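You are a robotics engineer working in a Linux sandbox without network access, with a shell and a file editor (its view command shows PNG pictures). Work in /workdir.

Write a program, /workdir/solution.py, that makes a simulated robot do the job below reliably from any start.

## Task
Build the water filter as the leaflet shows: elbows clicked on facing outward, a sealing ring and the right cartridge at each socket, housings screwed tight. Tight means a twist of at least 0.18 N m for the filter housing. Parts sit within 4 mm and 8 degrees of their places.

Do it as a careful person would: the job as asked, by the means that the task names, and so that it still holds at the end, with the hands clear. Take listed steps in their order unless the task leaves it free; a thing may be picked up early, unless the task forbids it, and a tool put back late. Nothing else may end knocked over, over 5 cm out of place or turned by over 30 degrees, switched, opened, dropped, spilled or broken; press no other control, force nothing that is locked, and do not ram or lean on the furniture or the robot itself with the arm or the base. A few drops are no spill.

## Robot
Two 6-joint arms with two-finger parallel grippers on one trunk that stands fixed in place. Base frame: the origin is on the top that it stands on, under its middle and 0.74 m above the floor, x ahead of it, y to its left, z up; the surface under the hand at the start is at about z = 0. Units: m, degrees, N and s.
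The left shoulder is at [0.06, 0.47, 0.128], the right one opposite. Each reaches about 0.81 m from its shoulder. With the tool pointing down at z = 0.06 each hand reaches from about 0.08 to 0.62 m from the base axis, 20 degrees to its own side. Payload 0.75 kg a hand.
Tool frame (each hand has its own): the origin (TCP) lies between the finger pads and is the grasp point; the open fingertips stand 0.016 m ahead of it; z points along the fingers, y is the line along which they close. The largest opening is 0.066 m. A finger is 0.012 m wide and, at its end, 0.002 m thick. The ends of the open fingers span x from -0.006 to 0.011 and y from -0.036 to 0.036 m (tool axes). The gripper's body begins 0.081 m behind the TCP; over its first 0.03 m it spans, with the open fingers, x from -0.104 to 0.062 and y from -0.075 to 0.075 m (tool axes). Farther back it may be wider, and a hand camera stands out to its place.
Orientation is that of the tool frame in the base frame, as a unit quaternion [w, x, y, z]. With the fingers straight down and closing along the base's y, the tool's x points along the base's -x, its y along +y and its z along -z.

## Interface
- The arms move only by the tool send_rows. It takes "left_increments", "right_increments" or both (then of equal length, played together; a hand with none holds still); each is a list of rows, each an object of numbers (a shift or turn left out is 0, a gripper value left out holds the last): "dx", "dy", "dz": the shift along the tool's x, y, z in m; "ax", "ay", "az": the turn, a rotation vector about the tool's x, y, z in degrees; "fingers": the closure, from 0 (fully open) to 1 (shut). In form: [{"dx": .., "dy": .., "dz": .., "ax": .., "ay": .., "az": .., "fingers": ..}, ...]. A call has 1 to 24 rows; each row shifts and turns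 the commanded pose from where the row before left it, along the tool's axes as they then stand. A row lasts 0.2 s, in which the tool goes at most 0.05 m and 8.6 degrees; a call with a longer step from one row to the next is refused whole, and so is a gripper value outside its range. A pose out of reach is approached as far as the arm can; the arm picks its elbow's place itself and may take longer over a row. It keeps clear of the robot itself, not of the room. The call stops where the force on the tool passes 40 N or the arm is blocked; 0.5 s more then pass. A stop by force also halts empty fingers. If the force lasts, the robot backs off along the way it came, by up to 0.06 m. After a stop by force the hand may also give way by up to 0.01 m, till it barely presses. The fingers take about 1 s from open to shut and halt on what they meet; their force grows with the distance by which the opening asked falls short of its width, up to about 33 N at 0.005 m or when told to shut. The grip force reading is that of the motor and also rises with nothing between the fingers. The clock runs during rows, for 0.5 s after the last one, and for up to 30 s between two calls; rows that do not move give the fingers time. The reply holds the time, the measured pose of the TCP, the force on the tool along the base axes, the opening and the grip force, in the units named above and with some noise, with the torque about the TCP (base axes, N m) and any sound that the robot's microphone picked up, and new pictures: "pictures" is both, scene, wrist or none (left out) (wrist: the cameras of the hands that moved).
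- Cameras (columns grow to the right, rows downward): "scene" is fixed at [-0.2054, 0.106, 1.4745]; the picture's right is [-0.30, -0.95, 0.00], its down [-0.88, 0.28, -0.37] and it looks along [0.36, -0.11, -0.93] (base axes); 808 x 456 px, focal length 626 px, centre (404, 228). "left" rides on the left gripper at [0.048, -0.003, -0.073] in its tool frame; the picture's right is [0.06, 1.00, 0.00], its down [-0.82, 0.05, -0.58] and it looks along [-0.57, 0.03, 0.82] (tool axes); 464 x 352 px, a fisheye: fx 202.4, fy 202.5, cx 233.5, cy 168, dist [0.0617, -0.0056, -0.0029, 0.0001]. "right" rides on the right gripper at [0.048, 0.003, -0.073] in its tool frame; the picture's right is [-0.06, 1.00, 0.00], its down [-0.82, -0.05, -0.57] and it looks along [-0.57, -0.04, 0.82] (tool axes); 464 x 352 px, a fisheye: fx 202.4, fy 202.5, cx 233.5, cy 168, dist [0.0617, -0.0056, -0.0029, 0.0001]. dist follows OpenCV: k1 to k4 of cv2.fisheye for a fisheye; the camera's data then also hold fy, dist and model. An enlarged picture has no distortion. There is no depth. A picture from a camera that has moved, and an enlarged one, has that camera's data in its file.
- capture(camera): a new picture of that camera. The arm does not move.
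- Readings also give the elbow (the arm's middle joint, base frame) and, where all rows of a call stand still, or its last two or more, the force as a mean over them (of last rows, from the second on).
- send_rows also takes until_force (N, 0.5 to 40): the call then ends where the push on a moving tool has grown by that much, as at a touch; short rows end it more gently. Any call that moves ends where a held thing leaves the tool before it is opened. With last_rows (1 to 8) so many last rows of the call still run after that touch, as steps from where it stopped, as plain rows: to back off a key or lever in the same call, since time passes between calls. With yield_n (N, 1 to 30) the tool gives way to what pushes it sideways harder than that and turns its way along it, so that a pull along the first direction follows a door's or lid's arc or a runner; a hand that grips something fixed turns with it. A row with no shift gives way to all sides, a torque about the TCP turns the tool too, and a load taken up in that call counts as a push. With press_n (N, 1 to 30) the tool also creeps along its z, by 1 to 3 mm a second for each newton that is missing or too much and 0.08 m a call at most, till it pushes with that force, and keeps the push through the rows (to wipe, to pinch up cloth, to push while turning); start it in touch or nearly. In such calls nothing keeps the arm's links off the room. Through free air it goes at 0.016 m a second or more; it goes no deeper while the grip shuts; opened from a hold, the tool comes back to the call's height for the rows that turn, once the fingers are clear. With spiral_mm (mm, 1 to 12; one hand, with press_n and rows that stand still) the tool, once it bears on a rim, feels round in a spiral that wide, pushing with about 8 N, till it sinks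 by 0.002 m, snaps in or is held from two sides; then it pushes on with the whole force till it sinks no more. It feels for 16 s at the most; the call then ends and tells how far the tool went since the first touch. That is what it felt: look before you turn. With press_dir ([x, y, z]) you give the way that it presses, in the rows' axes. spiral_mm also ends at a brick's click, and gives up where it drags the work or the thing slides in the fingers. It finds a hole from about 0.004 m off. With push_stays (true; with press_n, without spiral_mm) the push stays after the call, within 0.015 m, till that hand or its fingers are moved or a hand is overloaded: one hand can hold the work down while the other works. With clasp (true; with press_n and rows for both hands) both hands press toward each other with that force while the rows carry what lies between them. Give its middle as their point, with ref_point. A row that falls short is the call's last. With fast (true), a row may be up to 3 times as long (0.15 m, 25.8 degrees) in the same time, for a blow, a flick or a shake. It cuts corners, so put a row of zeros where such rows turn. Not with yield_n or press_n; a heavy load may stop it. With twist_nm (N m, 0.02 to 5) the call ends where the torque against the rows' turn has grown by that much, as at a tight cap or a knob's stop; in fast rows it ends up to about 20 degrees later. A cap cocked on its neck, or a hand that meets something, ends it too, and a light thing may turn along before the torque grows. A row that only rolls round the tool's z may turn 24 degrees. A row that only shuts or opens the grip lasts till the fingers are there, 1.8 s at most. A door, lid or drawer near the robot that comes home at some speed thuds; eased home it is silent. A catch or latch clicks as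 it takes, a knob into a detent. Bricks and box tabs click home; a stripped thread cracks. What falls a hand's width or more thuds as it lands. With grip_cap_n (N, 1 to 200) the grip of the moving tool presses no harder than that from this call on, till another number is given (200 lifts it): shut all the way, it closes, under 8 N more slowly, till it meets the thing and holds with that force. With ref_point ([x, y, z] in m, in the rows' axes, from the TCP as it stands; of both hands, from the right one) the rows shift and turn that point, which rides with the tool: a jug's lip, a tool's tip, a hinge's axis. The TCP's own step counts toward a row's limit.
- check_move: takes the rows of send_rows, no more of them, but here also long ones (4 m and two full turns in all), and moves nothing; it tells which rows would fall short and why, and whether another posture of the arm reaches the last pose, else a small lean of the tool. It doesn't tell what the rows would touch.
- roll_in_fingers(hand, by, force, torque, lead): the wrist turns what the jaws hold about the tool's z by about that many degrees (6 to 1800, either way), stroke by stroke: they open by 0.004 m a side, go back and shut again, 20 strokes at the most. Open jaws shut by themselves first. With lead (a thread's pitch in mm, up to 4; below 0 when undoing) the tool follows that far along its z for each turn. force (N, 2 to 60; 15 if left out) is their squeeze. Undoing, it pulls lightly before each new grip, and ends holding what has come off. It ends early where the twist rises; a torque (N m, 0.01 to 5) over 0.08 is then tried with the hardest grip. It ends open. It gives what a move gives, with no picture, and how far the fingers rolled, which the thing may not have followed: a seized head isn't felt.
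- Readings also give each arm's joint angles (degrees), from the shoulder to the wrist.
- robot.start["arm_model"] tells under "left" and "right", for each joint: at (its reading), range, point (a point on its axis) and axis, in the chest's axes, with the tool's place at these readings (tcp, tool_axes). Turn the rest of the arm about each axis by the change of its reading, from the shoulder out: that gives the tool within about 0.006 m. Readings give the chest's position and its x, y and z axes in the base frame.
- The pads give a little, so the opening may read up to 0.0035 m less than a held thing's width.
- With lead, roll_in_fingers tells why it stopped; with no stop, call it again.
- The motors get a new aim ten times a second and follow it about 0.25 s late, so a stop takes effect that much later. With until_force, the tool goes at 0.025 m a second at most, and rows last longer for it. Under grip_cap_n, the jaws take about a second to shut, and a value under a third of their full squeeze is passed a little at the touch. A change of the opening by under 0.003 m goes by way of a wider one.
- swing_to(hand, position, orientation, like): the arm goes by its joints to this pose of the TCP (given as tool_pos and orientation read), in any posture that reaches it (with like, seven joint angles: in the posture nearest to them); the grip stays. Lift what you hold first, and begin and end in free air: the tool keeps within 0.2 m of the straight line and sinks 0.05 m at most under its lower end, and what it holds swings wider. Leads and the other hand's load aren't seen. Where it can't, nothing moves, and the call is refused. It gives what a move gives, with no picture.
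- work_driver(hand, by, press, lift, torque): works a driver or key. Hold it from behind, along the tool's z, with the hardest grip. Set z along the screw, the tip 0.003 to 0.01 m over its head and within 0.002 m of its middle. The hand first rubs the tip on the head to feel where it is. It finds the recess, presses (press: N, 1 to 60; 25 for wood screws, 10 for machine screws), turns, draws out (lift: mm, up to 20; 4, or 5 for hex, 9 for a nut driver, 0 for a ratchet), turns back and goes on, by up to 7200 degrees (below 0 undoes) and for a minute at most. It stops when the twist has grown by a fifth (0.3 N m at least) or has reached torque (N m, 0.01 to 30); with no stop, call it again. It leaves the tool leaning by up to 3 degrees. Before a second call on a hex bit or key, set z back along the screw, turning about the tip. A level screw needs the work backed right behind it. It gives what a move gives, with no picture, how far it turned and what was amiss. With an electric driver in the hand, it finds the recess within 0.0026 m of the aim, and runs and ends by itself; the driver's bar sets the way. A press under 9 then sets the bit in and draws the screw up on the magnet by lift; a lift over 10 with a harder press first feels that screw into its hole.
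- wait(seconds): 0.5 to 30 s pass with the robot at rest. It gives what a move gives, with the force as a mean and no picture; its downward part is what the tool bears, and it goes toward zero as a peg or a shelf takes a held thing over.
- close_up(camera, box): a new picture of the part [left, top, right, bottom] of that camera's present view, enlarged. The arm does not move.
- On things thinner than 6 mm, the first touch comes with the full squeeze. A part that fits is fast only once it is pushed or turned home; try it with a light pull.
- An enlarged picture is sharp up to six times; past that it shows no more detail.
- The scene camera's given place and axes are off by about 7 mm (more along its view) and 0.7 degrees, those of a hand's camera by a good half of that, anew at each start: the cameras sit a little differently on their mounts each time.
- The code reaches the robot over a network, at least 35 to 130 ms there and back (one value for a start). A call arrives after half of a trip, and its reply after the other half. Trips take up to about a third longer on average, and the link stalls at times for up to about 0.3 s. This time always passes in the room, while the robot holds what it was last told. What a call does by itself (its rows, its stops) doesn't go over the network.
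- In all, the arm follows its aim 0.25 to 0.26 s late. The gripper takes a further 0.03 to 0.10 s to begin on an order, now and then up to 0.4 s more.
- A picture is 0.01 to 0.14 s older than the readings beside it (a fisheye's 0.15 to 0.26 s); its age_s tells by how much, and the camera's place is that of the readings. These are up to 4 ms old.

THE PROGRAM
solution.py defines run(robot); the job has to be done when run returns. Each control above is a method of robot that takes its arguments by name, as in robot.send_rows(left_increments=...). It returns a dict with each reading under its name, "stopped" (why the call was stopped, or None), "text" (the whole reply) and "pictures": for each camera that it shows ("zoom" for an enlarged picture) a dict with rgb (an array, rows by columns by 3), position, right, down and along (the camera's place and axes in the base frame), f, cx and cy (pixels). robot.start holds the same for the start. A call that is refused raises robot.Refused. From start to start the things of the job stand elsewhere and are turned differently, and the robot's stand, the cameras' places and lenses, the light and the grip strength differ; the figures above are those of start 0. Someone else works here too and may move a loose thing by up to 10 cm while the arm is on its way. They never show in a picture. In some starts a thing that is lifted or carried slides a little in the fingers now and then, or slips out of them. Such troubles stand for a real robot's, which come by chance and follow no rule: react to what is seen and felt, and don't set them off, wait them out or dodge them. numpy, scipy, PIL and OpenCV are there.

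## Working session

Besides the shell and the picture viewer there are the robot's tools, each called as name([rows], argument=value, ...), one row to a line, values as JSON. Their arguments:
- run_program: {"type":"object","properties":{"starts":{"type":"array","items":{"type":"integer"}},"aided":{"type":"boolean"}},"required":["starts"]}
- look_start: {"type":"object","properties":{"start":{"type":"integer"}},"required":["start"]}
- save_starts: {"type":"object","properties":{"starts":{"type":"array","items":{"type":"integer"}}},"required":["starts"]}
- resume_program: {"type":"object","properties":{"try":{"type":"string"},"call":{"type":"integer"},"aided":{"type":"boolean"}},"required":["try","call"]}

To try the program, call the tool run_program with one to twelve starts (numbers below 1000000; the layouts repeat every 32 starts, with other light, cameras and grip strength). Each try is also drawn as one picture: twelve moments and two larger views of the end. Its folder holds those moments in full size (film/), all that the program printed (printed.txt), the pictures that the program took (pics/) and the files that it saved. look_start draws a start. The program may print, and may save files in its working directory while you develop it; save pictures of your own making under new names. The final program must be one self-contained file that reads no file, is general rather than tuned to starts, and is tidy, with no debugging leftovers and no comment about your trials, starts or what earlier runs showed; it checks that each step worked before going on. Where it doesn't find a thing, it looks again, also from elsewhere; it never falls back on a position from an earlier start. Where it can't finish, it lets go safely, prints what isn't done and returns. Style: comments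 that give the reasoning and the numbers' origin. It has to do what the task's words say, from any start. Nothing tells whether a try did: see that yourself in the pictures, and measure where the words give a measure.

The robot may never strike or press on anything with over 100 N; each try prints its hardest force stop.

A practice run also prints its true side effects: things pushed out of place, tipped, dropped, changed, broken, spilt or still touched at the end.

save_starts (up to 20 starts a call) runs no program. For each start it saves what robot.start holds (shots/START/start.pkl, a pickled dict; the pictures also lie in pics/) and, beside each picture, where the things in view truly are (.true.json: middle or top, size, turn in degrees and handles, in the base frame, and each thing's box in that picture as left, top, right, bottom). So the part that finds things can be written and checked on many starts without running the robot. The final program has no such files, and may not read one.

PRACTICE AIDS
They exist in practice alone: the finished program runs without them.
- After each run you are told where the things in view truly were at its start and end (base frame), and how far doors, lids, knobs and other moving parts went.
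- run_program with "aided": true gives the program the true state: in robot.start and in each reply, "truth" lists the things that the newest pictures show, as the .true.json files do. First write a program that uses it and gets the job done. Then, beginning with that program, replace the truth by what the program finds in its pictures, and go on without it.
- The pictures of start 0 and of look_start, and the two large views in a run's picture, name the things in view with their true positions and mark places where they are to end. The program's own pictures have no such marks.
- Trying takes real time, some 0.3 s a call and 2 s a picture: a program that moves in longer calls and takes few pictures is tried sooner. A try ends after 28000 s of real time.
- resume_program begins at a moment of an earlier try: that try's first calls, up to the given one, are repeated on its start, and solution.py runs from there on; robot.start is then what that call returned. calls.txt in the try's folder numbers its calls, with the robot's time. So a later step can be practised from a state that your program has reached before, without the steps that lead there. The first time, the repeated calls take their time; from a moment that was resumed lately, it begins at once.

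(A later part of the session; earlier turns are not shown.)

```bash
cd /workdir/dev; cat tail.py; cat lg.sh seg.sh; cat build.py; ./seg.sh 030_start11 596 616 200
```

```text
# ===================== development tail =====================
import pickle, time, traceback, sys, types, os
np.set_printoptions(suppress=True, linewidth=200)
_m = types.ModuleType('sol'); sys.modules['sol'] = _m
for _k, _v in list(globals().items()):
    if isinstance(_v, (type, types.FunctionType)) and _v.__module__ == __name__ and not _k.startswith('_'):
        _v.__module__ = 'sol'; setattr(_m, _k, _v)
class Spy:
    def __init__(s, robot):
        s.r = robot; s.start = robot.start; s.Refused = robot.Refused; s.n = 0; s.f = open('spy.txt', 'w'); s.t = 0; s.t0 = time.time(); s.last = None
    def __getattr__(s, name):
        def f(**k):
            r = getattr(s.r, name)(**k); s.n += 1; s.t = r.get('t', s.t); s.last = r.get('truth') or s.last
            d = {a: (len(b) if 'increments' in a else b) for a, b in k.items() if a != 'press_dir'}
            extra = [l for l in r['text'].split('\n') if not l.startswith(('left_', 'right_', 'chest', 't:', 'left joints', 'right joints', 'truth')) and 'times; it has' not in l]
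            side = 'left' if 'left_increments' in k or k.get('hand') == 'left' else 'right'
            s.f.write(f"#{s.n} t={s.t} {name} {d} {r.get(side+'_tool_pos','')} F{r.get(side+'_contact_force','')} M{r.get(side+'_moment','')} w={r.get(side+'_grip_width','')} {' | '.join(extra)[:300]}\n"); s.f.flush()
            return r
        return f
def say(*a):
    R.f.write(f'>> {R.n} ' + ' '.join(str(x) for x in a) + '\n'); R.f.flush()
def mm(v): return np.round(np.asarray(v) * 1000, 1)
def dd(A, B):
    d = difference(A, B); M = A[:3, :3]; return f"{mm(M@d[:3])}mm {np.round(np.degrees(M@d[3:]),1)}deg"
def overlay(view, shape, T, name):
    im = np.clip(np.exp(view.log) - 12, 0, 255).astype(np.uint8); im[~view.free] = im[~view.free] // 2 + np.array([0, 60, 0], np.uint8)
    for u in projected(view, visible_edges(view, shape, T), T)[0]:
        if np.abs(u).max() < 5000: cv2.circle(im, tuple(np.rint(u).astype(int).tolist()), 1 if view.fisheye is None and view.size[0] > 300 else 0, (255, 0, 255), -1)
    cv2.imwrite(f'o{R.n:04d}_{name}.jpg', im[:, :, ::-1])
def keep(name, *things):
    def slim(v):
        if isinstance(v, list): return [slim(x) for x in v]
        if isinstance(v, View): v = copy.copy(v); v._blurred = {}; v.log = v.log.astype(np.float16)
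        return v
    pickle.dump([slim(v) for v in things], open(f'k{R.n:04d}_{name}.pkl', 'wb'))
def patch(owner, name):
    def deco(fn):
        old = owner[name] if isinstance(owner, dict) else getattr(owner, name)
        new = lambda *a, **k: fn(old, *a, **k)
        owner.__setitem__(name, new) if isinstance(owner, dict) else setattr(owner, name, new)
    return deco
G = globals(); LAST = []
@patch(G, 'fit_near')
def _(old, view, shape, T, cov):
    f = old(view, shape, T, cov); LAST.append((view, shape, T, cov, f)); return f
def lastfit(name):
    if not LAST: return ''
    v, shape, T, cov, f = max(LAST, key=lambda e: e[4].support); n = len(LAST); overlay(v, shape, f.pose, name)
    if f.support < .8: keep(name, v, shape.__self__, T, cov)
    LAST.clear(); return f"sup {f.support:.2f} n{f.count}" + (f" x{n}" if n > 1 else '')
@patch(Handling, 'see')
def _(old, s, arm, part, shift):
    T = part.pose; ok = old(s, arm, part, shift); say('see', ok, lastfit('see'), dd(T, part.pose)); return ok
@patch(Handling, 'see_held')
def _(old, s, arm):
    T = arm.in_hand; ok = old(s, arm); d = difference(inv(T), inv(arm.in_hand))
    say('held', ok, lastfit('held'), 'tool-in-part', mm(d[:3]), np.round(np.degrees(d[3:]), 1), 'w', arm.width, ('foot ' + dd(s.goal, arm.tool @ arm.in_hand)) if getattr(s, 'goal', None) is not None else ''); return ok
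@patch(Handling, 'inspect')
def _(old, s, part):
    T = part.pose; G['INSPECT'] = True
    try: old(s, part)
    finally: G['INSPECT'] = False
    say('inspect', part.name, dd(T, part.pose), 'tilt', round(part.tilt), 'mid', mm(part.middle))
INSPECT = False
@patch(G, 'orientation')
def _(old, views, part):
    f = old(views, part)
    if INSPECT:
        say('orientation', round(f.support, 2), len(views)); keep('inspect', views, part)
        for i, v in enumerate(views): overlay(v, part.outline, f.pose, f'inspect{i}')
    return f
@patch(Handling, 'check_surroundings')
def _(old, s, arm, target, tool):
    LAST.clear()
    try: old(s, arm, target, tool)
    finally:
        say('around', *[f"{shape.__self__.name[:3]} {f.support:.2f}/{f.visible/len(shape(apply(inv(T),v.eye)).arrays()[0]):.1f} {mm(apply(f.pose,shape.__self__.centroid)-apply(T,shape.__self__.centroid))}" for v, shape, T, cov, f in LAST]); LAST.clear()
@patch(Planner, 'plan')
def _(old, s, part, seat, direct_only=False):
    t = time.process_time(); m = old(s, part, seat, direct_only)
    if not direct_only: say('PLAN', part.name, mm(part.middle), 'tilt', round(part.tilt), 'NONE' if m.arm is None else f"cost {m.cost:.1f} {m.arm.side} lean {angle((m.rest@m.grip)[:3,2],-Z):.0f} grip {angle(m.grip[:3,2],-Z):.0f} {mm(m.grip[:3,3])}", '' if m.stage is None else f'stage {mm(m.stage[:3,3])} {angle(m.stage[:3,2],Z):.0f}', f'{time.process_time()-t:.0f}s')
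    return m
@patch(Fitting, 'find_base')
def _(old, s, arm):
    B = s.bench.base.pose; plain = G['fit']; seen = []
    def spy(views, shape, T, *a, **k):
        f = plain(views, shape, T, *a, **k); seen.append((views[0], f)); return f
    G['fit'] = spy
    try: b = old(s, arm)
    finally: G['fit'] = plain
    v, f = max(seen, key=lambda e: e[1].support); overlay(v, base_outline, f.pose, 'base')
    if b is None: keep('base', v, B)
    say('base', f'sup {f.support:.2f} n{f.count}', None if b is None else dd(B, b), '' if b is None else 'local ' + dd(s.bench.base.pose, b)); return b
@patch(Fitting, 'lower')
def _(old, s, arm, goal, height, step):
    s.goal = goal; n = R.n; r = old(s, arm, goal, height, step); say(f'lower {height*1000:.0f} ({R.n-n})', dd(goal, arm.tool @ arm.in_hand), 'F', arm.reading('contact_force')); return r
@patch(Fitting, 'is_seated')
def _(old, s, part, seat, arm=None):
    s.goal = None; r = old(s, part, seat, arm); say('SEATED', part.name, r); return r
@patch(Fitting, 'stroke')
def _(old, s, h):
    arm, g = old(s, h); say('stroke', arm.side, len(g), 'lean', round(angle(g[0][:3, 2], -Z))); return arm, g
@patch(Fitting, 'twist')
def _(old, s, arm):
    r = old(s, arm); say('twist', round(r, 2), 'z', mm(arm.tool[2, 3]), 'F', arm.reading('contact_force')); return r
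@patch(Calibration, 'sight')
def _(old, s, arm, view, mark):
    E = mark.pose; r = old(s, arm, view, mark)
    if mark is not s.base: say('board', arm.side, None if r is None else dd(E, r))
    return r
@patch(Bench, 'survey')
def _(old, s):
    t = time.process_time(); old(s); say('SURVEY', f'{time.process_time()-t:.0f}s', 'missing', [p.name for p in s.parts if p.pose is None], 'leaflet', s.leaflet is not None, [b.found for b in s.boards], 'base', mm(s.base.pose[:2, 3]), round(heading(s.base.pose[:3, 0]), 1))
@patch(Trouble, '__init__')
def _(old, s, *a):
    old(s, *a); say('TROUBLE', *a)
def checkpoint(job):
    link = job.bench.link; r, rep = link.robot, link.reply; link.robot = None; link.reply = {k: v for k, v in rep.items() if k != 'pictures'}
    pickle.dump(job, open(f'ck_{R.n}.pkl', 'wb')); link.robot, link.reply = r, rep
@patch(Job, 'do')
def _(old, s, parts, seat):
    try: _do(old, s, parts, seat)
    except Trouble: raise
    except Exception: say('BUG', traceback.format_exc()); raise
def _do(old, s, parts, seat):
    if not s.is_done(parts, seat):
        checkpoint(s); say('STEP', parts[0].name, f't={R.t} real={time.time()-R.t0:.0f} cpu={time.process_time():.0f}')
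        if STOP_AT and parts[0].kind == STOP_AT: s.finish = lambda: None; raise KeyboardInterrupt
    old(s, parts, seat)
@patch(Job, 'recover')
def _(old, s):
    say('RECOVER'); old(s)
@patch(Fitting, 'screw')
def _(old, s, h):
    checkpoint(JOB); say('SCREW'); return old(s, h)
_run = run
def run(robot):
    global R, JOB
    R = Spy(robot); RESUME = RESUMES.get(os.getcwd().split('start')[-1])
    try:
        if RESUME:
            JOB = pickle.load(open(f'/workdir/runs/{RESUME[0]}/ck_{RESUME[1]}.pkl', 'rb')); link = JOB.bench.link
            link.sounds = []; link.robot, link.reply, R.n = R, {**link.reply, **R.start}, RESUME[1]; JOB.prepare = lambda: None
        else: JOB = Job(R)
        job = JOB; plain = G['Job']
        if RESUME: del JOB.prepare; plain.prepare = lambda s: None
        G['Job'] = lambda r: job
        _run(R)
    except KeyboardInterrupt: pass
    except Exception: say(traceback.format_exc()); print(traceback.format_exc()[-700:])
    say('END', f't={R.t} real={time.time()-R.t0:.0f} cpu={time.process_time():.0f}')
#!/bin/bash
# brief log of a run
grep ">>" /workdir/runs/$1/spy.txt | grep -E "STEP|PLAN|TROUBLE|SURVEY|BUG|False|None|END|stroke|orientation|inspect|Error" | grep -v " board " | cut -c4-${2:-170}
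#!/bin/bash
# seg.sh run first last [width]
awk -v a=$2 -v b=$3 '{n=($1==">>")?$2:substr($1,2)} n+0>=a && n+0<=b' /workdir/runs/$1/spy.txt | grep -v "close_up\|capture" | sed -E "s/send_rows //; s/_increments//; s/'//g" | cut -c1-${4:-170}
"""build.py [final] | [run call] [stop=kind]"""
import glob,sys
text='\n\n'.join(open(f).read().rstrip('\n')+'\n' for f in sorted(glob.glob('/workdir/src/*.py')))
a=sys.argv[1:]
if a!=['final']:
    stop=[x[5:] for x in a if x.startswith('stop=')]; a=[x for x in a if not x.startswith('stop=')]
    text+=open('/workdir/dev/tail.py').read()+f"RESUMES={ {x.split("start")[1]:(x,int(n)) for x,n in zip(a[::2],a[1::2])} }\nSTOP_AT={stop[0] if stop else None!r}\n"
open('/workdir/solution.py','w').write(text); compile(text,'s','exec'); print(text.count('\n'),'lines')
#596 t=966.0 {right: 2, grip_cap_n: 200} [0.3081, -0.0203, 0.1553] F[-0.9, -1.8, -1.6] M[0.0, -0.01, 0.02] w=0.0658 
#597 t=971.4 {right: 24} [0.3119, -0.0175, 0.1522] F[-2.7, -5.4, -2.0] M[0.06, 0.02, -0.01] w=0.0658 
#598 t=972.6 {right: 3} [0.3126, -0.0181, 0.1519] F[-1.0, -1.8, 0.1] M[-0.09, -0.01, -0.04] w=0.0658 
#599 t=973.9 {right: 3} [0.3075, -0.0182, 0.154] F[3.4, 6.6, 0.8] M[0.01, -0.07, 0.0] w=0.0658 
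#600 t=974.9 {right: 2} [0.3102, -0.0197, 0.154] F[3.1, 5.6, 1.4] M[-0.13, -0.01, 0.0] w=0.0658 
#601 t=976.1 {right: 2, grip_cap_n: 200} [0.3108, -0.0182, 0.1541] F[4.4, 8.9, 0.0] M[-0.07, 0.06, -0.03] w=0.0532 
#602 t=982.0 {right: 24, twist_nm: 0.15} [0.3089, -0.0187, 0.153] F[1.0, 2.6, 6.3] M[0.05, -0.04, 0.06] w=0.0533 
#603 t=987.4 {right: 24, twist_nm: 0.15} [0.3074, -0.0173, 0.1521] F[2.7, 7.9, 8.0] M[-0.36, 0.01, 0.06] w=0.0533 
#604 t=990.8 {right: 14, twist_nm: 0.15} [0.3072, -0.0161, 0.1516] F[5.1, 10.9, 4.3] M[-0.52, 0.22, 0.06] w=0.0533 
>> 604 twist 0.08 z 151.8 F [ 5.1 10.9  4.3]
#605 t=992.5 {right: 2, grip_cap_n: 200} [0.3072, -0.0162, 0.1517] F[-1.5, -2.7, -1.3] M[0.05, -0.03, 0.0] w=0.0659 
#606 t=997.9 {right: 24} [0.3121, -0.0274, 0.1522] F[1.3, 1.2, -2.4] M[0.09, -0.07, -0.01] w=0.0659 
#607 t=999.1 {right: 3} [0.3155, -0.0293, 0.1527] F[2.0, -0.2, -4.0] M[0.03, -0.05, -0.09] w=0.0659 
#608 t=1000.7 {right: 5} [0.3027, -0.0156, 0.1491] F[-2.6, -6.5, -1.6] M[-0.09, 0.08, -0.01] w=0.0659 
>> 608 TROUBLE the right hand met something
>> 608 RECOVER
#609 t=1001.7 {left: 2, grip_cap_n: 200} [0.2506, 0.406, 0.2982] F[-0.4, -0.3, -0.8] M[0.0, 0.0, 0.01] w=0.0659 
#610 t=1002.7 {left: 2, grip_cap_n: 200} [0.2506, 0.406, 0.2982] F[0.3, -0.4, -0.3] M[0.0, 0.02, -0.01] w=0.0659 
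#611 t=1003.7 {right: 2, grip_cap_n: 200} [0.3028, -0.0148, 0.1493] F[-1.5, -3.0, 0.4] M[-0.08, 0.05, 0.01] w=0.0659 
#612 t=1006.3 {right: 10} [0.3103, -0.0184, 0.2094] F[-2.6, -5.3, -2.6] M[0.11, 0.04, 0.02] w=0.0659 
#613 t=1007.4 {right: 2, grip_cap_n: 200} [0.3103, -0.0184, 0.2094] F[-1.6, -2.0, -0.4] M[0.03, 0.03, -0.02] w=0.0659 
#614 t=1012.2 {right: 21} [0.2599, -0.414, 0.2966] F[1.1, 0.4, 2.2] M[0.03, 0.05, 0.04] w=0.0659 
#615 t=1015.0 {left: 11} [0.263, 0.4002, 0.3447] F[-1.0, 1.6, -2.7] M[-0.05, 0.0, -0.03] w=0.0659 
```

```bash
cd /workdir/dev; ./seg.sh 030_start11 570 597 200; sed -n '/^ *606/,+3p' /workdir/runs/030_start11/calls.txt | cut -c1-300; ./lg.sh 030_start11 | tail -22
```

```text
#570 t=905.8 {right: 2, grip_cap_n: 200} [0.303, -0.0245, 0.1467] F[-1.4, -1.1, 0.0] M[0.1, 0.07, 0.06] w=0.0661 
#571 t=907.4 {right: 5} [0.3096, -0.0447, 0.1503] F[3.4, 2.5, -1.9] M[-0.04, -0.01, -0.12] w=0.0661 
#572 t=909.2 {right: 6} [0.3159, -0.0767, 0.1573] F[2.4, 3.4, -1.2] M[0.01, 0.0, -0.1] w=0.0661 
>> 573 see True sup 0.92 n70 [0.  1.2 1.2]mm [ 0.2  0.2 -0. ]deg
>> 573 SEATED filter housing True
>> 573 SCREW
>> 573 stroke right 19 lean 0
#574 t=910.7 {right: 2, grip_cap_n: 200} [0.3157, -0.0769, 0.1574] F[3.8, 3.1, -1.3] M[0.0, -0.02, -0.11] w=0.0661 
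#575 t=915.2 {right: 19} [0.3088, -0.0188, 0.209] F[-3.7, -6.1, -3.1] M[0.14, 0.01, -0.01] w=0.0661 
>> 576 see True sup 0.87 n125 [-0.5 -0.2  0.8]mm [-0.1  0.3 -0. ]deg
#577 t=917.5 {right: 6} [0.3117, -0.0188, 0.1824] F[3.5, 7.4, 1.5] M[-0.1, 0.03, 0.0] w=0.0661 
#578 t=918.5 {right: 2} [0.3088, -0.0195, 0.1827] F[4.8, 7.0, 2.5] M[-0.13, 0.03, 0.0] w=0.0661 
>> 579 see True sup 0.87 n130 [ 0.2 -0.  -0.2]mm [ 0. -0. -0.]deg
#580 t=920.7 {right: 6} [0.3106, -0.0183, 0.1578] F[3.5, 7.3, 1.9] M[-0.13, 0.01, -0.01] w=0.0661 
#581 t=921.7 {right: 2} [0.3097, -0.0181, 0.1581] F[3.4, 5.2, 0.2] M[0.07, -0.01, 0.03] w=0.0661 
#582 t=922.7 {right: 2} [0.3083, -0.0198, 0.1558] F[4.3, 7.4, 1.8] M[-0.1, 0.1, -0.02] w=0.0661 
#583 t=923.7 {right: 2} [0.3099, -0.0196, 0.1568] F[2.4, 2.7, -0.5] M[-0.12, 0.01, -0.01] w=0.0661 
#584 t=925.4 {right: 2, grip_cap_n: 200} [0.3097, -0.0192, 0.1576] F[2.4, 5.8, -0.1] M[-0.16, 0.12, 0.02] w=0.054 
#585 t=930.8 {right: 24, twist_nm: 0.15} [0.3089, -0.0188, 0.1562] F[1.1, 1.4, 5.7] M[0.02, 0.38, 0.0] w=0.054 
#586 t=936.2 {right: 24, twist_nm: 0.15} [0.3088, -0.0185, 0.1556] F[-0.2, -2.2, 0.3] M[0.25, -0.14, 0.04] w=0.0541 
#587 t=939.7 {right: 14, twist_nm: 0.15} [0.3088, -0.0183, 0.1551] F[0.1, -1.7, 0.0] M[0.24, -0.24, 0.06] w=0.0538 
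>> 587 twist 0.05 z 155.3 F [ 0.1 -1.7  0. ]
#588 t=940.9 {right: 2, grip_cap_n: 200} [0.3091, -0.0184, 0.1551] F[-0.1, 0.8, 1.2] M[0.02, 0.03, 0.03] w=0.0658 
#589 t=946.3 {right: 24} [0.3105, -0.022, 0.1572] F[0.9, 2.0, -0.9] M[0.0, 0.0, -0.01] w=0.0658 
#590 t=947.5 {right: 3} [0.3108, -0.0221, 0.1575] F[0.9, 1.8, -1.0] M[-0.02, -0.01, 0.0] w=0.0658 
#591 t=948.7 {right: 3} [0.3095, -0.0181, 0.1548] F[-2.9, -5.6, -2.1] M[0.11, -0.06, 0.02] w=0.0658 
#592 t=950.4 {right: 2, grip_cap_n: 200} [0.3094, -0.0185, 0.1546] F[-3.4, -8.6, -0.4] M[0.45, -0.18, 0.0] w=0.0538 
#593 t=955.8 {right: 24, twist_nm: 0.15} [0.3092, -0.0193, 0.1539] F[0.0, 1.0, -7.7] M[0.04, -0.11, 0.06] w=0.0535 
#594 t=961.4 {right: 24, twist_nm: 0.15} [0.3095, -0.0193, 0.1535] F[1.9, 2.7, -3.8] M[-0.26, -0.19, 0.02] w=0.0533 
#595 t=964.8 {right: 14, twist_nm: 0.15} [0.3093, -0.0203, 0.1534] F[2.4, 5.0, -3.9] M[-0.53, 0.12, 0.04] w=0.0532 
>> 595 twist 0.06 z 153.6 F [ 2.4  5.  -3.9]
#596 t=966.0 {right: 2, grip_cap_n: 200} [0.3081, -0.0203, 0.1553] F[-0.9, -1.8, -1.6] M[0.0, -0.01, 0.02] w=0.0658 
#597 t=971.4 {right: 24} [0.3119, -0.0175, 0.1522] F[-2.7, -5.4, -2.0] M[0.06, 0.02, -0.01] w=0.0658 
606 997.9 s send_rows
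607 999.1 s send_rows
608 1000.7 s send_rows
609 1001.7 s send_rows
395 STEP filter housing t=590.0 real=564 cpu=94
395 PLAN filter housing [ 377.1 -269.9   74.8] tilt 1 cost 2.2 right lean 29 grip 30 [  0.3   0.  115.4]  1s
398 PLAN filter housing [ 377.6 -268.6   74.9] tilt 1 cost 2.2 right lean 29 grip 30 [  0.3   0.  115.4]  1s
439 stroke left 12 lean 7
519 STEP filter housing t=816.5 real=803 cpu=103
529 orientation 0.76 3
529 inspect filter housing [-0.  -0.1 -0.9]mm [-0.  -0.8  0.1]deg tilt 90 mid [ 528.9 -367.5   28.9]
529 PLAN filter housing [ 528.9 -367.5   28.9] tilt 90 cost 5.7 right lean 18 grip 80 [ -3.9   0.  113.7]  2s
573 stroke right 19 lean 0
608 TROUBLE the right hand met something
649 SURVEY 8s missing [] leaflet True [True, True] base [319.3 -39.5] 28.2
649 STEP filter housing t=1067.6 real=1065 cpu=120
649 stroke right 19 lean 0
682 STEP filter housing t=1137.5 real=1149 cpu=122
689 orientation 0.92 3
689 inspect filter housing [-0.3  0.   0.1]mm [ 0.1 -0.   0.3]deg tilt 90 mid [ 368.3 -546.    28.1]
689 PLAN filter housing [ 368.3 -546.    28.1] tilt 90 cost 5.3 right lean 0 grip 90 [ 9.5  0.  57. ] stage [  35.8 -142.2   27.7] 90 7s
691 PLAN filter housing [ 369.8 -544.5   28.1] tilt 90 cost 5.3 right lean 0 grip 90 [ 9.5  0.  57. ] stage [  35.8 -142.2   27.7] 90 6s
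715 PLAN filter housing [  80.4 -188.4   30.4] tilt 89 cost 3.8 right lean 29 grip 60 [ -2.4   0.  114.8]  3s
718 PLAN filter housing [  82.7 -192.2   28.6] tilt 90 cost 3.8 right lean 30 grip 60 [ -2.4   0.  114.8]  3s
761 stroke right 19 lean 0
840 END t=1433.6 real=1550 cpu=151
```

```bash
cd /workdir/dev; ./lg.sh 030_start4 | cut -c1-150; ./seg.sh 030_start4 78 96 190; ./seg.sh 030_start4 140 160 190
```

```text
37 TROUBLE the right arm cannot reach there
74 SURVEY 17s missing [] leaflet True [True, True] base [305.8 -50.8] -18.6
74 STEP blue elbow t=114.2 real=105 cpu=22
81 orientation 0.9 3
81 inspect blue elbow [ 0.1  0.3 -1.4]mm [-10.    2.9  -0.3]deg tilt 95 mid [ 196.5 -264.6    5.9]
81 PLAN blue elbow [ 196.5 -264.6    5.9] tilt 95 cost 8.9 right lean 35 grip 60 [ 7.3 -7.6 29.9] stage [ 170.  -152.6    0. ] 0 6s
90 TROUBLE the right hand met something
132 SURVEY 17s missing [] leaflet True [True, True] base [306.2 -50.3] -18.6
132 STEP blue elbow t=249.2 real=225 cpu=58
140 orientation 0.91 3
140 inspect blue elbow [ 0.1  0.3 -1.2]mm [-0.5  4.1  0.9]deg tilt 95 mid [ 197.1 -263.9    8. ]
140 PLAN blue elbow [ 197.1 -263.9    8. ] tilt 95 cost 10.5 right lean 7 grip 90 [  7.3 -10.5  19.1] stage [  95.5 -195.9    9.3] 90 5s
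168 PLAN blue elbow [ 111.5 -189.2   12.7] tilt 92 cost 7.5 left lean 52 grip 40 [ 7.3 -9.  28.2]  3s
172 TROUBLE the blue elbow has been moved
211 SURVEY 23s missing [] leaflet True [True, True] base [307.3 -51. ] -18.5
211 STEP blue elbow t=410.0 real=373 cpu=101
220 orientation 0.93 3
220 inspect blue elbow [-0.2 -1.1 -4.1]mm [17.6 -4.8  0.2]deg tilt 93 mid [ 111.8 -195.9    9.1]
220 PLAN blue elbow [ 111.8 -195.9    9.1] tilt 93 cost 13.5 right lean 7 grip 90 [  4.3 -10.5  25.1] stage [ 127.  -189.9    9.3] 90 4s
222 PLAN blue elbow [ 111.6 -194.     9.3] tilt 93 cost 13.5 right lean 7 grip 90 [  4.3 -10.5  25.1] stage [ 127.  -189.9    9.3] 90 5s
241 PLAN blue elbow [ 109.9 -188.2   12.6] tilt 92 cost 7.3 right lean 42 grip 50 [ 7.3 -6.1 31.1] stage [  77.5 -158.5    0. ] 0 3s
243 PLAN blue elbow [ 108.7 -186.8    9.3] tilt 92 cost 7.3 right lean 42 grip 50 [ 7.3 -6.1 31.1] stage [  77.5 -158.5    0. ] 0 4s
268 PLAN blue elbow [  81.3 -163.    22.1] tilt 2 cost 2.1 right lean 2 grip 0 [ 2.9 -0.6 30.5]  0s
307 STEP green elbow t=597.9 real=534 cpu=137
310 TROUBLE the right arm fell short by 0.061 m (None)
311 TROUBLE the right arm fell short by 0.055 m (None)
315 orientation 0.86 3
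315 inspect green elbow [-0.2  2.8 -0. ]mm [-12.6  -0.8 -18.4]deg tilt 179 mid [ 178.9 -340.5   12.9]
315 PLAN green elbow [ 178.9 -340.5   12.9] tilt 179 cost 12.5 right lean 39 grip 140 [ 7.3  9.  16. ] stage [ 127.  -182.9    9.3] 90 6s
317 PLAN green elbow [ 180.6 -340.4   14. ] tilt 179 cost 12.5 right lean 39 grip 140 [ 7.3  9.  16. ] stage [ 127.  -182.9    9.3] 90 5s
327 TROUBLE the fingers closed to 0.039 m on the green elbow
368 SURVEY 11s missing [] leaflet True [True, True] base [306.3 -50.7] -18.7
368 STEP green elbow t=724.3 real=643 cpu=174
376 orientation 0.92 3
376 inspect green elbow [-2.6  3.7  0.7]mm [-21.4  -8.2 -37.4]deg tilt 179 mid [ 176.3 -340.3   13.8]
376 PLAN green elbow [ 176.3 -340.3   13.8] tilt 179 cost 14.5 right lean 39 grip 140 [ 7.3  9.  16. ] stage [ 127.  -182.9    9.3] 90 4s
378 PLAN green elbow [ 179.5 -342.2   14. ] tilt 179 cost 14.5 right lean 39 grip 140 [ 7.3  9.  16. ] stage [ 127.  -182.9    9.3] 90 4s
401 PLAN green elbow [ 111.3 -189.2   11.3] tilt 91 cost 8.5 right lean 42 grip 50 [ 4.3  6.1 31.1] stage [  82.5 -153.6    0. ] 0 5s
426 PLAN green elbow [  79.3 -159.5   21.2] tilt 2 cost 2.1 right lean 2 grip 0 [ 2.9  0.6 30.5]  0s
458 STEP sealing ring t=889.3 real=785 cpu=203
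458 PLAN sealing ring [307.2 303.1  23.7] tilt 1 cost 4.3 left lean 19 grip 20 [-1.1  0.  14.3]  1s
461 PLAN sealing ring [307.8 302.3  23. ] tilt 0 cost 4.3 left lean 20 grip 20 [-1.1  0.  14.3]  2s
499 STEP sealing ring t=941.5 real=840 cpu=210
499 PLAN sealing ring [301.9 220.   21.4] tilt 1 cost 3.2 left lean 1 grip 0 [ 3.  0. 14.]  1s
534 STEP sealing ring t=983.2 real=881 cpu=214
534 PLAN sealing ring [295.9 137.7  20.6] tilt 2 cost 3.9 left lean 9 grip 10 [ 5.   0.  13.3]  2s
571 STEP membrane cartridge t=1030.8 real=928 cpu=219
571 PLAN membrane cartridge [374.8 309.6  64.4] tilt 1 cost 2.2 left lean 29 grip 30 [-0.2  0.  93.3]  2s
574 PLAN membrane cartridge [372.  309.2  64.5] tilt 0 cost 2.2 left lean 30 grip 30 [-0.2  0.  93.3]  1s
616 STEP carbon cartridge t=1088.5 real=986 cpu=227
616 PLAN carbon cartridge [371.5 140.9  64.5] tilt 0 cost 1.6 left lean 10 grip 10 [ 2.   0.  92.9]  2s
618 PLAN carbon cartridge [370.  144.7  64.4] tilt 0 cost 1.6 left lean 10 grip 10 [ 2.   0.  92.9]  2s
657 STEP sediment cartridge t=1143.0 real=1051 cpu=235
657 PLAN sediment cartridge [441.  214.8  64.5] tilt 0 cost 1.6 left lean 10 grip 10 [ 2.   0.  92.9]  2s
659 PLAN sediment cartridge [442.3 212.3  64.6] tilt 0 cost 1.6 left lean 10 grip 10 [ 2.   0.  92.9]  1s
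696 STEP filter housing t=1190.2 real=1108 cpu=241
696 PLAN filter housing [ 370.2 -320.5   75.6] tilt 1 cost 1.8 right lean 19 grip 20 [  1.3   0.  115.3]  1s
699 PLAN filter housing [ 371.8 -319.9   74.9] tilt 1 cost 1.8 right lean 19 grip 20 [  1.3   0.  115.3]  1s
739 stroke right 19 lean 0
799 STEP filter housing t=1384.1 real=1351 cpu=252
799 PLAN filter housing [ 442.  -459.5   74.9] tilt 1 cost 1.6 right lean 9 grip 10 [  2.2   0.  115. ]  1s
801 PLAN filter housing [ 440.7 -458.9   74.8] tilt 0 cost 1.6 right lean 10 grip 10 [  2.2   0.  115. ]  1s
837 stroke right 19 lean 0
907 STEP filter housing t=1589.4 real=1653 cpu=262
914 orientation 0.83 3
914 inspect filter housing [ 0.3 -0.   0.1]mm [-0.1  0.   0.3]deg tilt 91 mid [ 502.1 -130.1   28.5]
914 PLAN filter housing [ 502.1 -130.1   28.5] tilt 91 cost 10.8 right lean 30 grip 90 [ 9.5  3.  27. ] stage [  17.5 -186.4   27.7] 90 6s
916 PLAN filter housing [ 499.3 -127.6   28.4] tilt 91 cost 7.3 right lean 15 grip 90 [ 9.5 -3.  27. ] stage [  17.5 -186.4   27.7] 90 6s
922 see False sup 0.61 n86 [0. 0. 0.]mm [0. 0. 0.]deg
922 TROUBLE the filter housing is not where it was
962 SURVEY 11s missing [] leaflet True [True, True] base [307.7 -56.6] -22.3
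962 STEP filter housing t=1692.4 real=1748 cpu=289
969 orientation 0.83 3
969 inspect filter housing [-0.1  0.   0.1]mm [-0.1  0.  -0.1]deg tilt 90 mid [ 502.4 -128.9   25.8]
969 PLAN filter housing [ 502.4 -128.9   25.8] tilt 90 cost 11.2 right lean 35 grip 110 [ 7.9  0.  23.9] stage [ 124.2 -142.2   27.7] 90 7s
994 PLAN filter housing [  77.4 -184.7   29.9] tilt 90 cost 4.3 right lean 10 grip 80 [ -3.9   0.  113.7]  4s
1037 see False sup 0.41 n28 [0. 0. 0.]mm [0. 0. 0.]deg
1040 stroke right 19 lean 0
1101 END t=1986.0 real=2082 cpu=316
#79 t=146.5 {right: 24} [0.1969, -0.3035, 0.1028] F[0.6, 0.0, 2.1] M[0.01, 0.06, 0.09] w=0.0662 
#80 t=147.7 {right: 3} [0.1927, -0.3052, 0.0626] F[0.7, -0.7, 1.3] M[0.01, 0.06, 0.07] w=0.0662 
>> 81 orientation 0.9 3
>> 81 inspect blue elbow [ 0.1  0.3 -1.4]mm [-10.    2.9  -0.3]deg tilt 95 mid [ 196.5 -264.6    5.9]
>> 81 PLAN blue elbow [ 196.5 -264.6    5.9] tilt 95 cost 8.9 right lean 35 grip 60 [ 7.3 -7.6 29.9] stage [ 170.  -152.6    0. ] 0 6s
>> 81 around
#82 t=166.2 {right: 2, grip_cap_n: 200} [0.1909, -0.3054, 0.0607] F[-0.2, -0.8, 0.8] M[0.05, 0.04, 0.09] w=0.0439 
#83 t=172.2 {right: 24} [0.1561, -0.2521, 0.0753] F[-0.4, 3.1, -0.5] M[-0.06, -0.03, -0.04] w=0.0439 
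#84 t=173.4 {right: 3} [0.1518, -0.2725, 0.0576] F[-0.2, 2.5, -0.6] M[-0.07, -0.04, -0.09] w=0.0439 
>> 85 see True sup 0.95 n156 [2.2 8.9 3.1]mm [-2.8 -0.5 -0.6]deg
#86 t=175.9 {right: 7} [0.1683, -0.2604, 0.0336] F[-0.1, -2.5, -0.1] M[-0.04, -0.02, -0.07] w=0.0439 
#87 t=176.9 {right: 2} [0.1695, -0.2575, 0.0368] F[0.1, -0.7, -1.4] M[0.04, 0.11, 0.0] w=0.0439 
#88 t=177.9 {right: 2} [0.1676, -0.2576, 0.0354] F[0.4, 3.3, -0.6] M[-0.03, -0.08, -0.02] w=0.0439 
>> 89 see True sup 0.88 n145 [ 0.4  0.9 -0. ]mm [-0.9  0.1 -0.1]deg
#90 t=180.3 {right: 6} [0.1773, -0.2557, 0.02] F[1.5, -2.2, 4.0] M[0.16, 0.06, 0.08] w=0.0441 stops so far: 1, the hardest at 51 N | stopped in row 6 (right hand): the force on the tool pass
>> 90 TROUBLE the right hand met something
>> 90 RECOVER
#91 t=181.4 {left: 2, grip_cap_n: 200} [0.2588, 0.416, 0.303] F[-0.4, -1.5, 0.0] M[0.0, -0.01, 0.0] w=0.0661 stops so far: 1, the hardest at 51 N
#92 t=182.4 {left: 2, grip_cap_n: 200} [0.2588, 0.416, 0.303] F[0.4, 0.7, 0.5] M[-0.01, -0.02, 0.02] w=0.0661 stops so far: 1, the hardest at 51 N
#93 t=183.6 {right: 2, grip_cap_n: 200} [0.1765, -0.2569, 0.0212] F[0.4, 0.5, -0.3] M[-0.03, 0.04, -0.04] w=0.0558 stops so far: 1, the hardest at 51 N
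#94 t=185.9 {right: 8} [0.151, -0.2697, 0.0606] F[0.5, 2.3, -1.4] M[0.04, 0.01, 0.05] w=0.0558 stops so far: 1, the hardest at 51 N
#95 t=187.1 {right: 2, grip_cap_n: 200} [0.1511, -0.2708, 0.0611] F[-1.1, 2.3, 0.4] M[-0.02, -0.04, -0.05] w=0.0656 stops so far: 1, the hardest at 51 N
#96 t=192.6 {right: 24} [0.2733, -0.3886, 0.3268] F[0.1, -0.2, -3.0] M[-0.01, -0.09, 0.01] w=0.0656 stops so far: 1, the hardest at 51 N
>> 140 orientation 0.91 3
>> 140 inspect blue elbow [ 0.1  0.3 -1.2]mm [-0.5  4.1  0.9]deg tilt 95 mid [ 197.1 -263.9    8. ]
>> 140 PLAN blue elbow [ 197.1 -263.9    8. ] tilt 95 cost 10.5 right lean 7 grip 90 [  7.3 -10.5  19.1] stage [  95.5 -195.9    9.3] 90 5s
#141 t=302.1 {right: 17} [0.1748, -0.2522, 0.1714] F[0.1, -1.6, -1.2] M[0.07, 0.0, -0.01] w=0.0656 stops so far: 1, the hardest at 51 N
>> 142 board right [3.4 1.8 1. ]mm [ 0.1 -0.3  0.2]deg
>> 142 around blu 0.60/1.0 [ 1.6  1.4 -0. ] fil 0.76/0.4 [0.2 0.7 0. ]
#143 t=304.3 {right: 2, grip_cap_n: 200} [0.1748, -0.252, 0.1717] F[-0.6, -2.2, -1.7] M[0.11, 0.02, 0.0] w=0.0438 stops so far: 1, the hardest at 51 N
#144 t=306.1 {right: 6} [0.1873, -0.2554, 0.0711] F[-0.1, 0.9, 0.4] M[-0.08, 0.02, -0.02] w=0.0438 stops so far: 1, the hardest at 51 N
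>> 145 see True sup 0.99 n162 [2.9 4.9 1.6]mm [-2.6 -0.4 -0.7]deg
#146 t=308.3 {right: 6} [0.1913, -0.2538, 0.0413] F[-1.1, -1.1, 0.4] M[-0.06, 0.07, 0.0] w=0.0438 stops so far: 1, the hardest at 51 N
#147 t=309.3 {right: 2} [0.1922, -0.2545, 0.0411] F[-1.2, -1.9, 0.1] M[-0.07, 0.05, -0.06] w=0.0438 stops so far: 1, the hardest at 51 N
#148 t=310.3 {right: 2} [0.192, -0.2519, 0.0424] F[1.2, 1.2, -1.3] M[-0.13, -0.01, 0.01] w=0.0438 stops so far: 1, the hardest at 51 N
>> 149 see True sup 0.99 n161 [0.6 1.6 0.5]mm [-0.5 -0.1  0.2]deg
#150 t=312.4 {right: 6} [0.1962, -0.2512, 0.0209] F[-2.5, -1.5, 16.1] M[0.11, 0.27, 0.04] w=0.043 stops so far: 1, the hardest at 51 N
#151 t=313.4 {right: 2} [0.1962, -0.2511, 0.0207] F[-1.3, -0.9, 22.4] M[0.22, 0.41, 0.04] w=0.0429 stops so far: 1, the hardest at 51 N
#152 t=314.4 {right: 2} [0.1961, -0.2509, 0.0206] F[-2.9, -1.1, 32.4] M[0.42, 0.64, 0.1] w=0.043 stops so far: 1, the hardest at 51 N
#153 t=315.4 {right: 2} [0.1966, -0.2519, 0.021] F[-1.1, -2.0, 7.9] M[0.19, 0.16, 0.03] w=0.0447 stops so far: 2, the hardest at 51 N | stopped in row 2 (right hand): the force on the tool p
#154 t=316.6 {right: 2, grip_cap_n: 200} [0.1958, -0.251, 0.0211] F[0.0, -1.0, 0.8] M[-0.08, 0.07, -0.04] w=0.0324 stops so far: 2, the hardest at 51 N
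#155 t=318.6 {right: 7} [0.1973, -0.2504, 0.0621] F[-0.5, 0.4, -2.9] M[0.1, -0.05, 0.03] w=0.0324 stops so far: 2, the hardest at 51 N
>> 156 held True sup 0.98 n121 tool-in-part [ 0.8  0.4 -0.3] [1.9 0.3 1.4] w 0.0324 
#157 t=324.4 {right: 24} [0.1268, -0.1969, 0.0586] F[0.1, -2.5, 1.0] M[-0.05, -0.01, -0.01] w=0.0324 stops so far: 2, the hardest at 51 N
#158 t=326.1 {right: 6} [0.1132, -0.1894, 0.0587] F[-0.3, -2.1, -0.6] M[-0.05, -0.02, 0.01] w=0.0324 stops so far: 2, the hardest at 51 N
>> 159 held True sup 0.97 n119 tool-in-part [-0.5 -0.  -0.1] [ 0.3  1.7 -0.1] w 0.0324 
#160 t=327.6 {right: 4} [0.114, -0.1894, 0.0372] F[0.6, 0.0, 1.9] M[-0.05, 0.05, 0.01] w=0.0324 stops so far: 2, the hardest at 51 N
```

```bash
cd /workdir/dev; grep ">>" /workdir/runs/030_start4/spy.txt | grep -E " base |STEP|SCREW|twist" | awk '$2>440 && $2<965' | cut -c4-150 | grep -vE "base sup .* \[ *-?0\.[0-9]? +-?0\.[0-9]? " | head -80
```

```text
458 STEP sealing ring t=889.3 real=785 cpu=203
499 STEP sealing ring t=941.5 real=840 cpu=210
534 STEP sealing ring t=983.2 real=881 cpu=214
571 STEP membrane cartridge t=1030.8 real=928 cpu=219
616 STEP carbon cartridge t=1088.5 real=986 cpu=227
657 STEP sediment cartridge t=1143.0 real=1051 cpu=235
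696 STEP filter housing t=1190.2 real=1108 cpu=241
739 SCREW
752 twist 0.07 z 153.0 F [-0.2 -0.4  1.9]
761 twist 0.06 z 152.1 F [1.  1.3 7.1]
771 twist 0.03 z 149.6 F [-5.  -6.2  0.9]
782 twist 0.08 z 146.1 F [ 0.1 -0.6  8.8]
791 twist -0.22 z 148.3 F [ 0.3  0.9 -0.4]
792 twist -0.03 z 148.3 F [0.1 0.7 0.1]
793 twist 0.22 z 148.3 F [ 0.4 -1.  -0.6]
794 twist 0.37 z 148.3 F [3.2 2.3 1.7]
799 STEP filter housing t=1384.1 real=1351 cpu=252
837 SCREW
854 twist 0.05 z 155.6 F [0.7 2.6 3.2]
865 twist 0.09 z 151.4 F [-1.8 -3.6 -8.9]
875 twist 0.09 z 151.8 F [ -3.8 -12.    3.2]
884 twist -0.07 z 149.2 F [-1.9 -3.4  0.5]
885 twist 0.09 z 149.2 F [-1.  -3.4 -1.5]
886 twist 0.0 z 149.2 F [-2.8 -4.6 -4.2]
887 twist 0.02 z 149.2 F [-2.8 -4.4 -3.4]
888 twist 0.05 z 149.1 F [1.  0.7 0.1]
891 twist 0.07 z 146.9 F [-1.6 -8.5 14. ]
898 twist -0.12 z 148.8 F [-0.3  0.3  2.4]
899 twist 0.06 z 148.8 F [0.7 1.3 1.4]
900 twist 0.26 z 148.8 F [0.8 0.7 1.1]
901 twist 0.35 z 148.8 F [ 0.2 -0.6 -0.4]
902 twist 0.48 z 148.8 F [2.6 2.2 2.6]
907 STEP filter housing t=1589.4 real=1653 cpu=262
962 SURVEY 11s missing [] leaflet True [True, True] base [307.7 -56.6] -22.3
962 STEP filter housing t=1692.4 real=1748 cpu=289
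```

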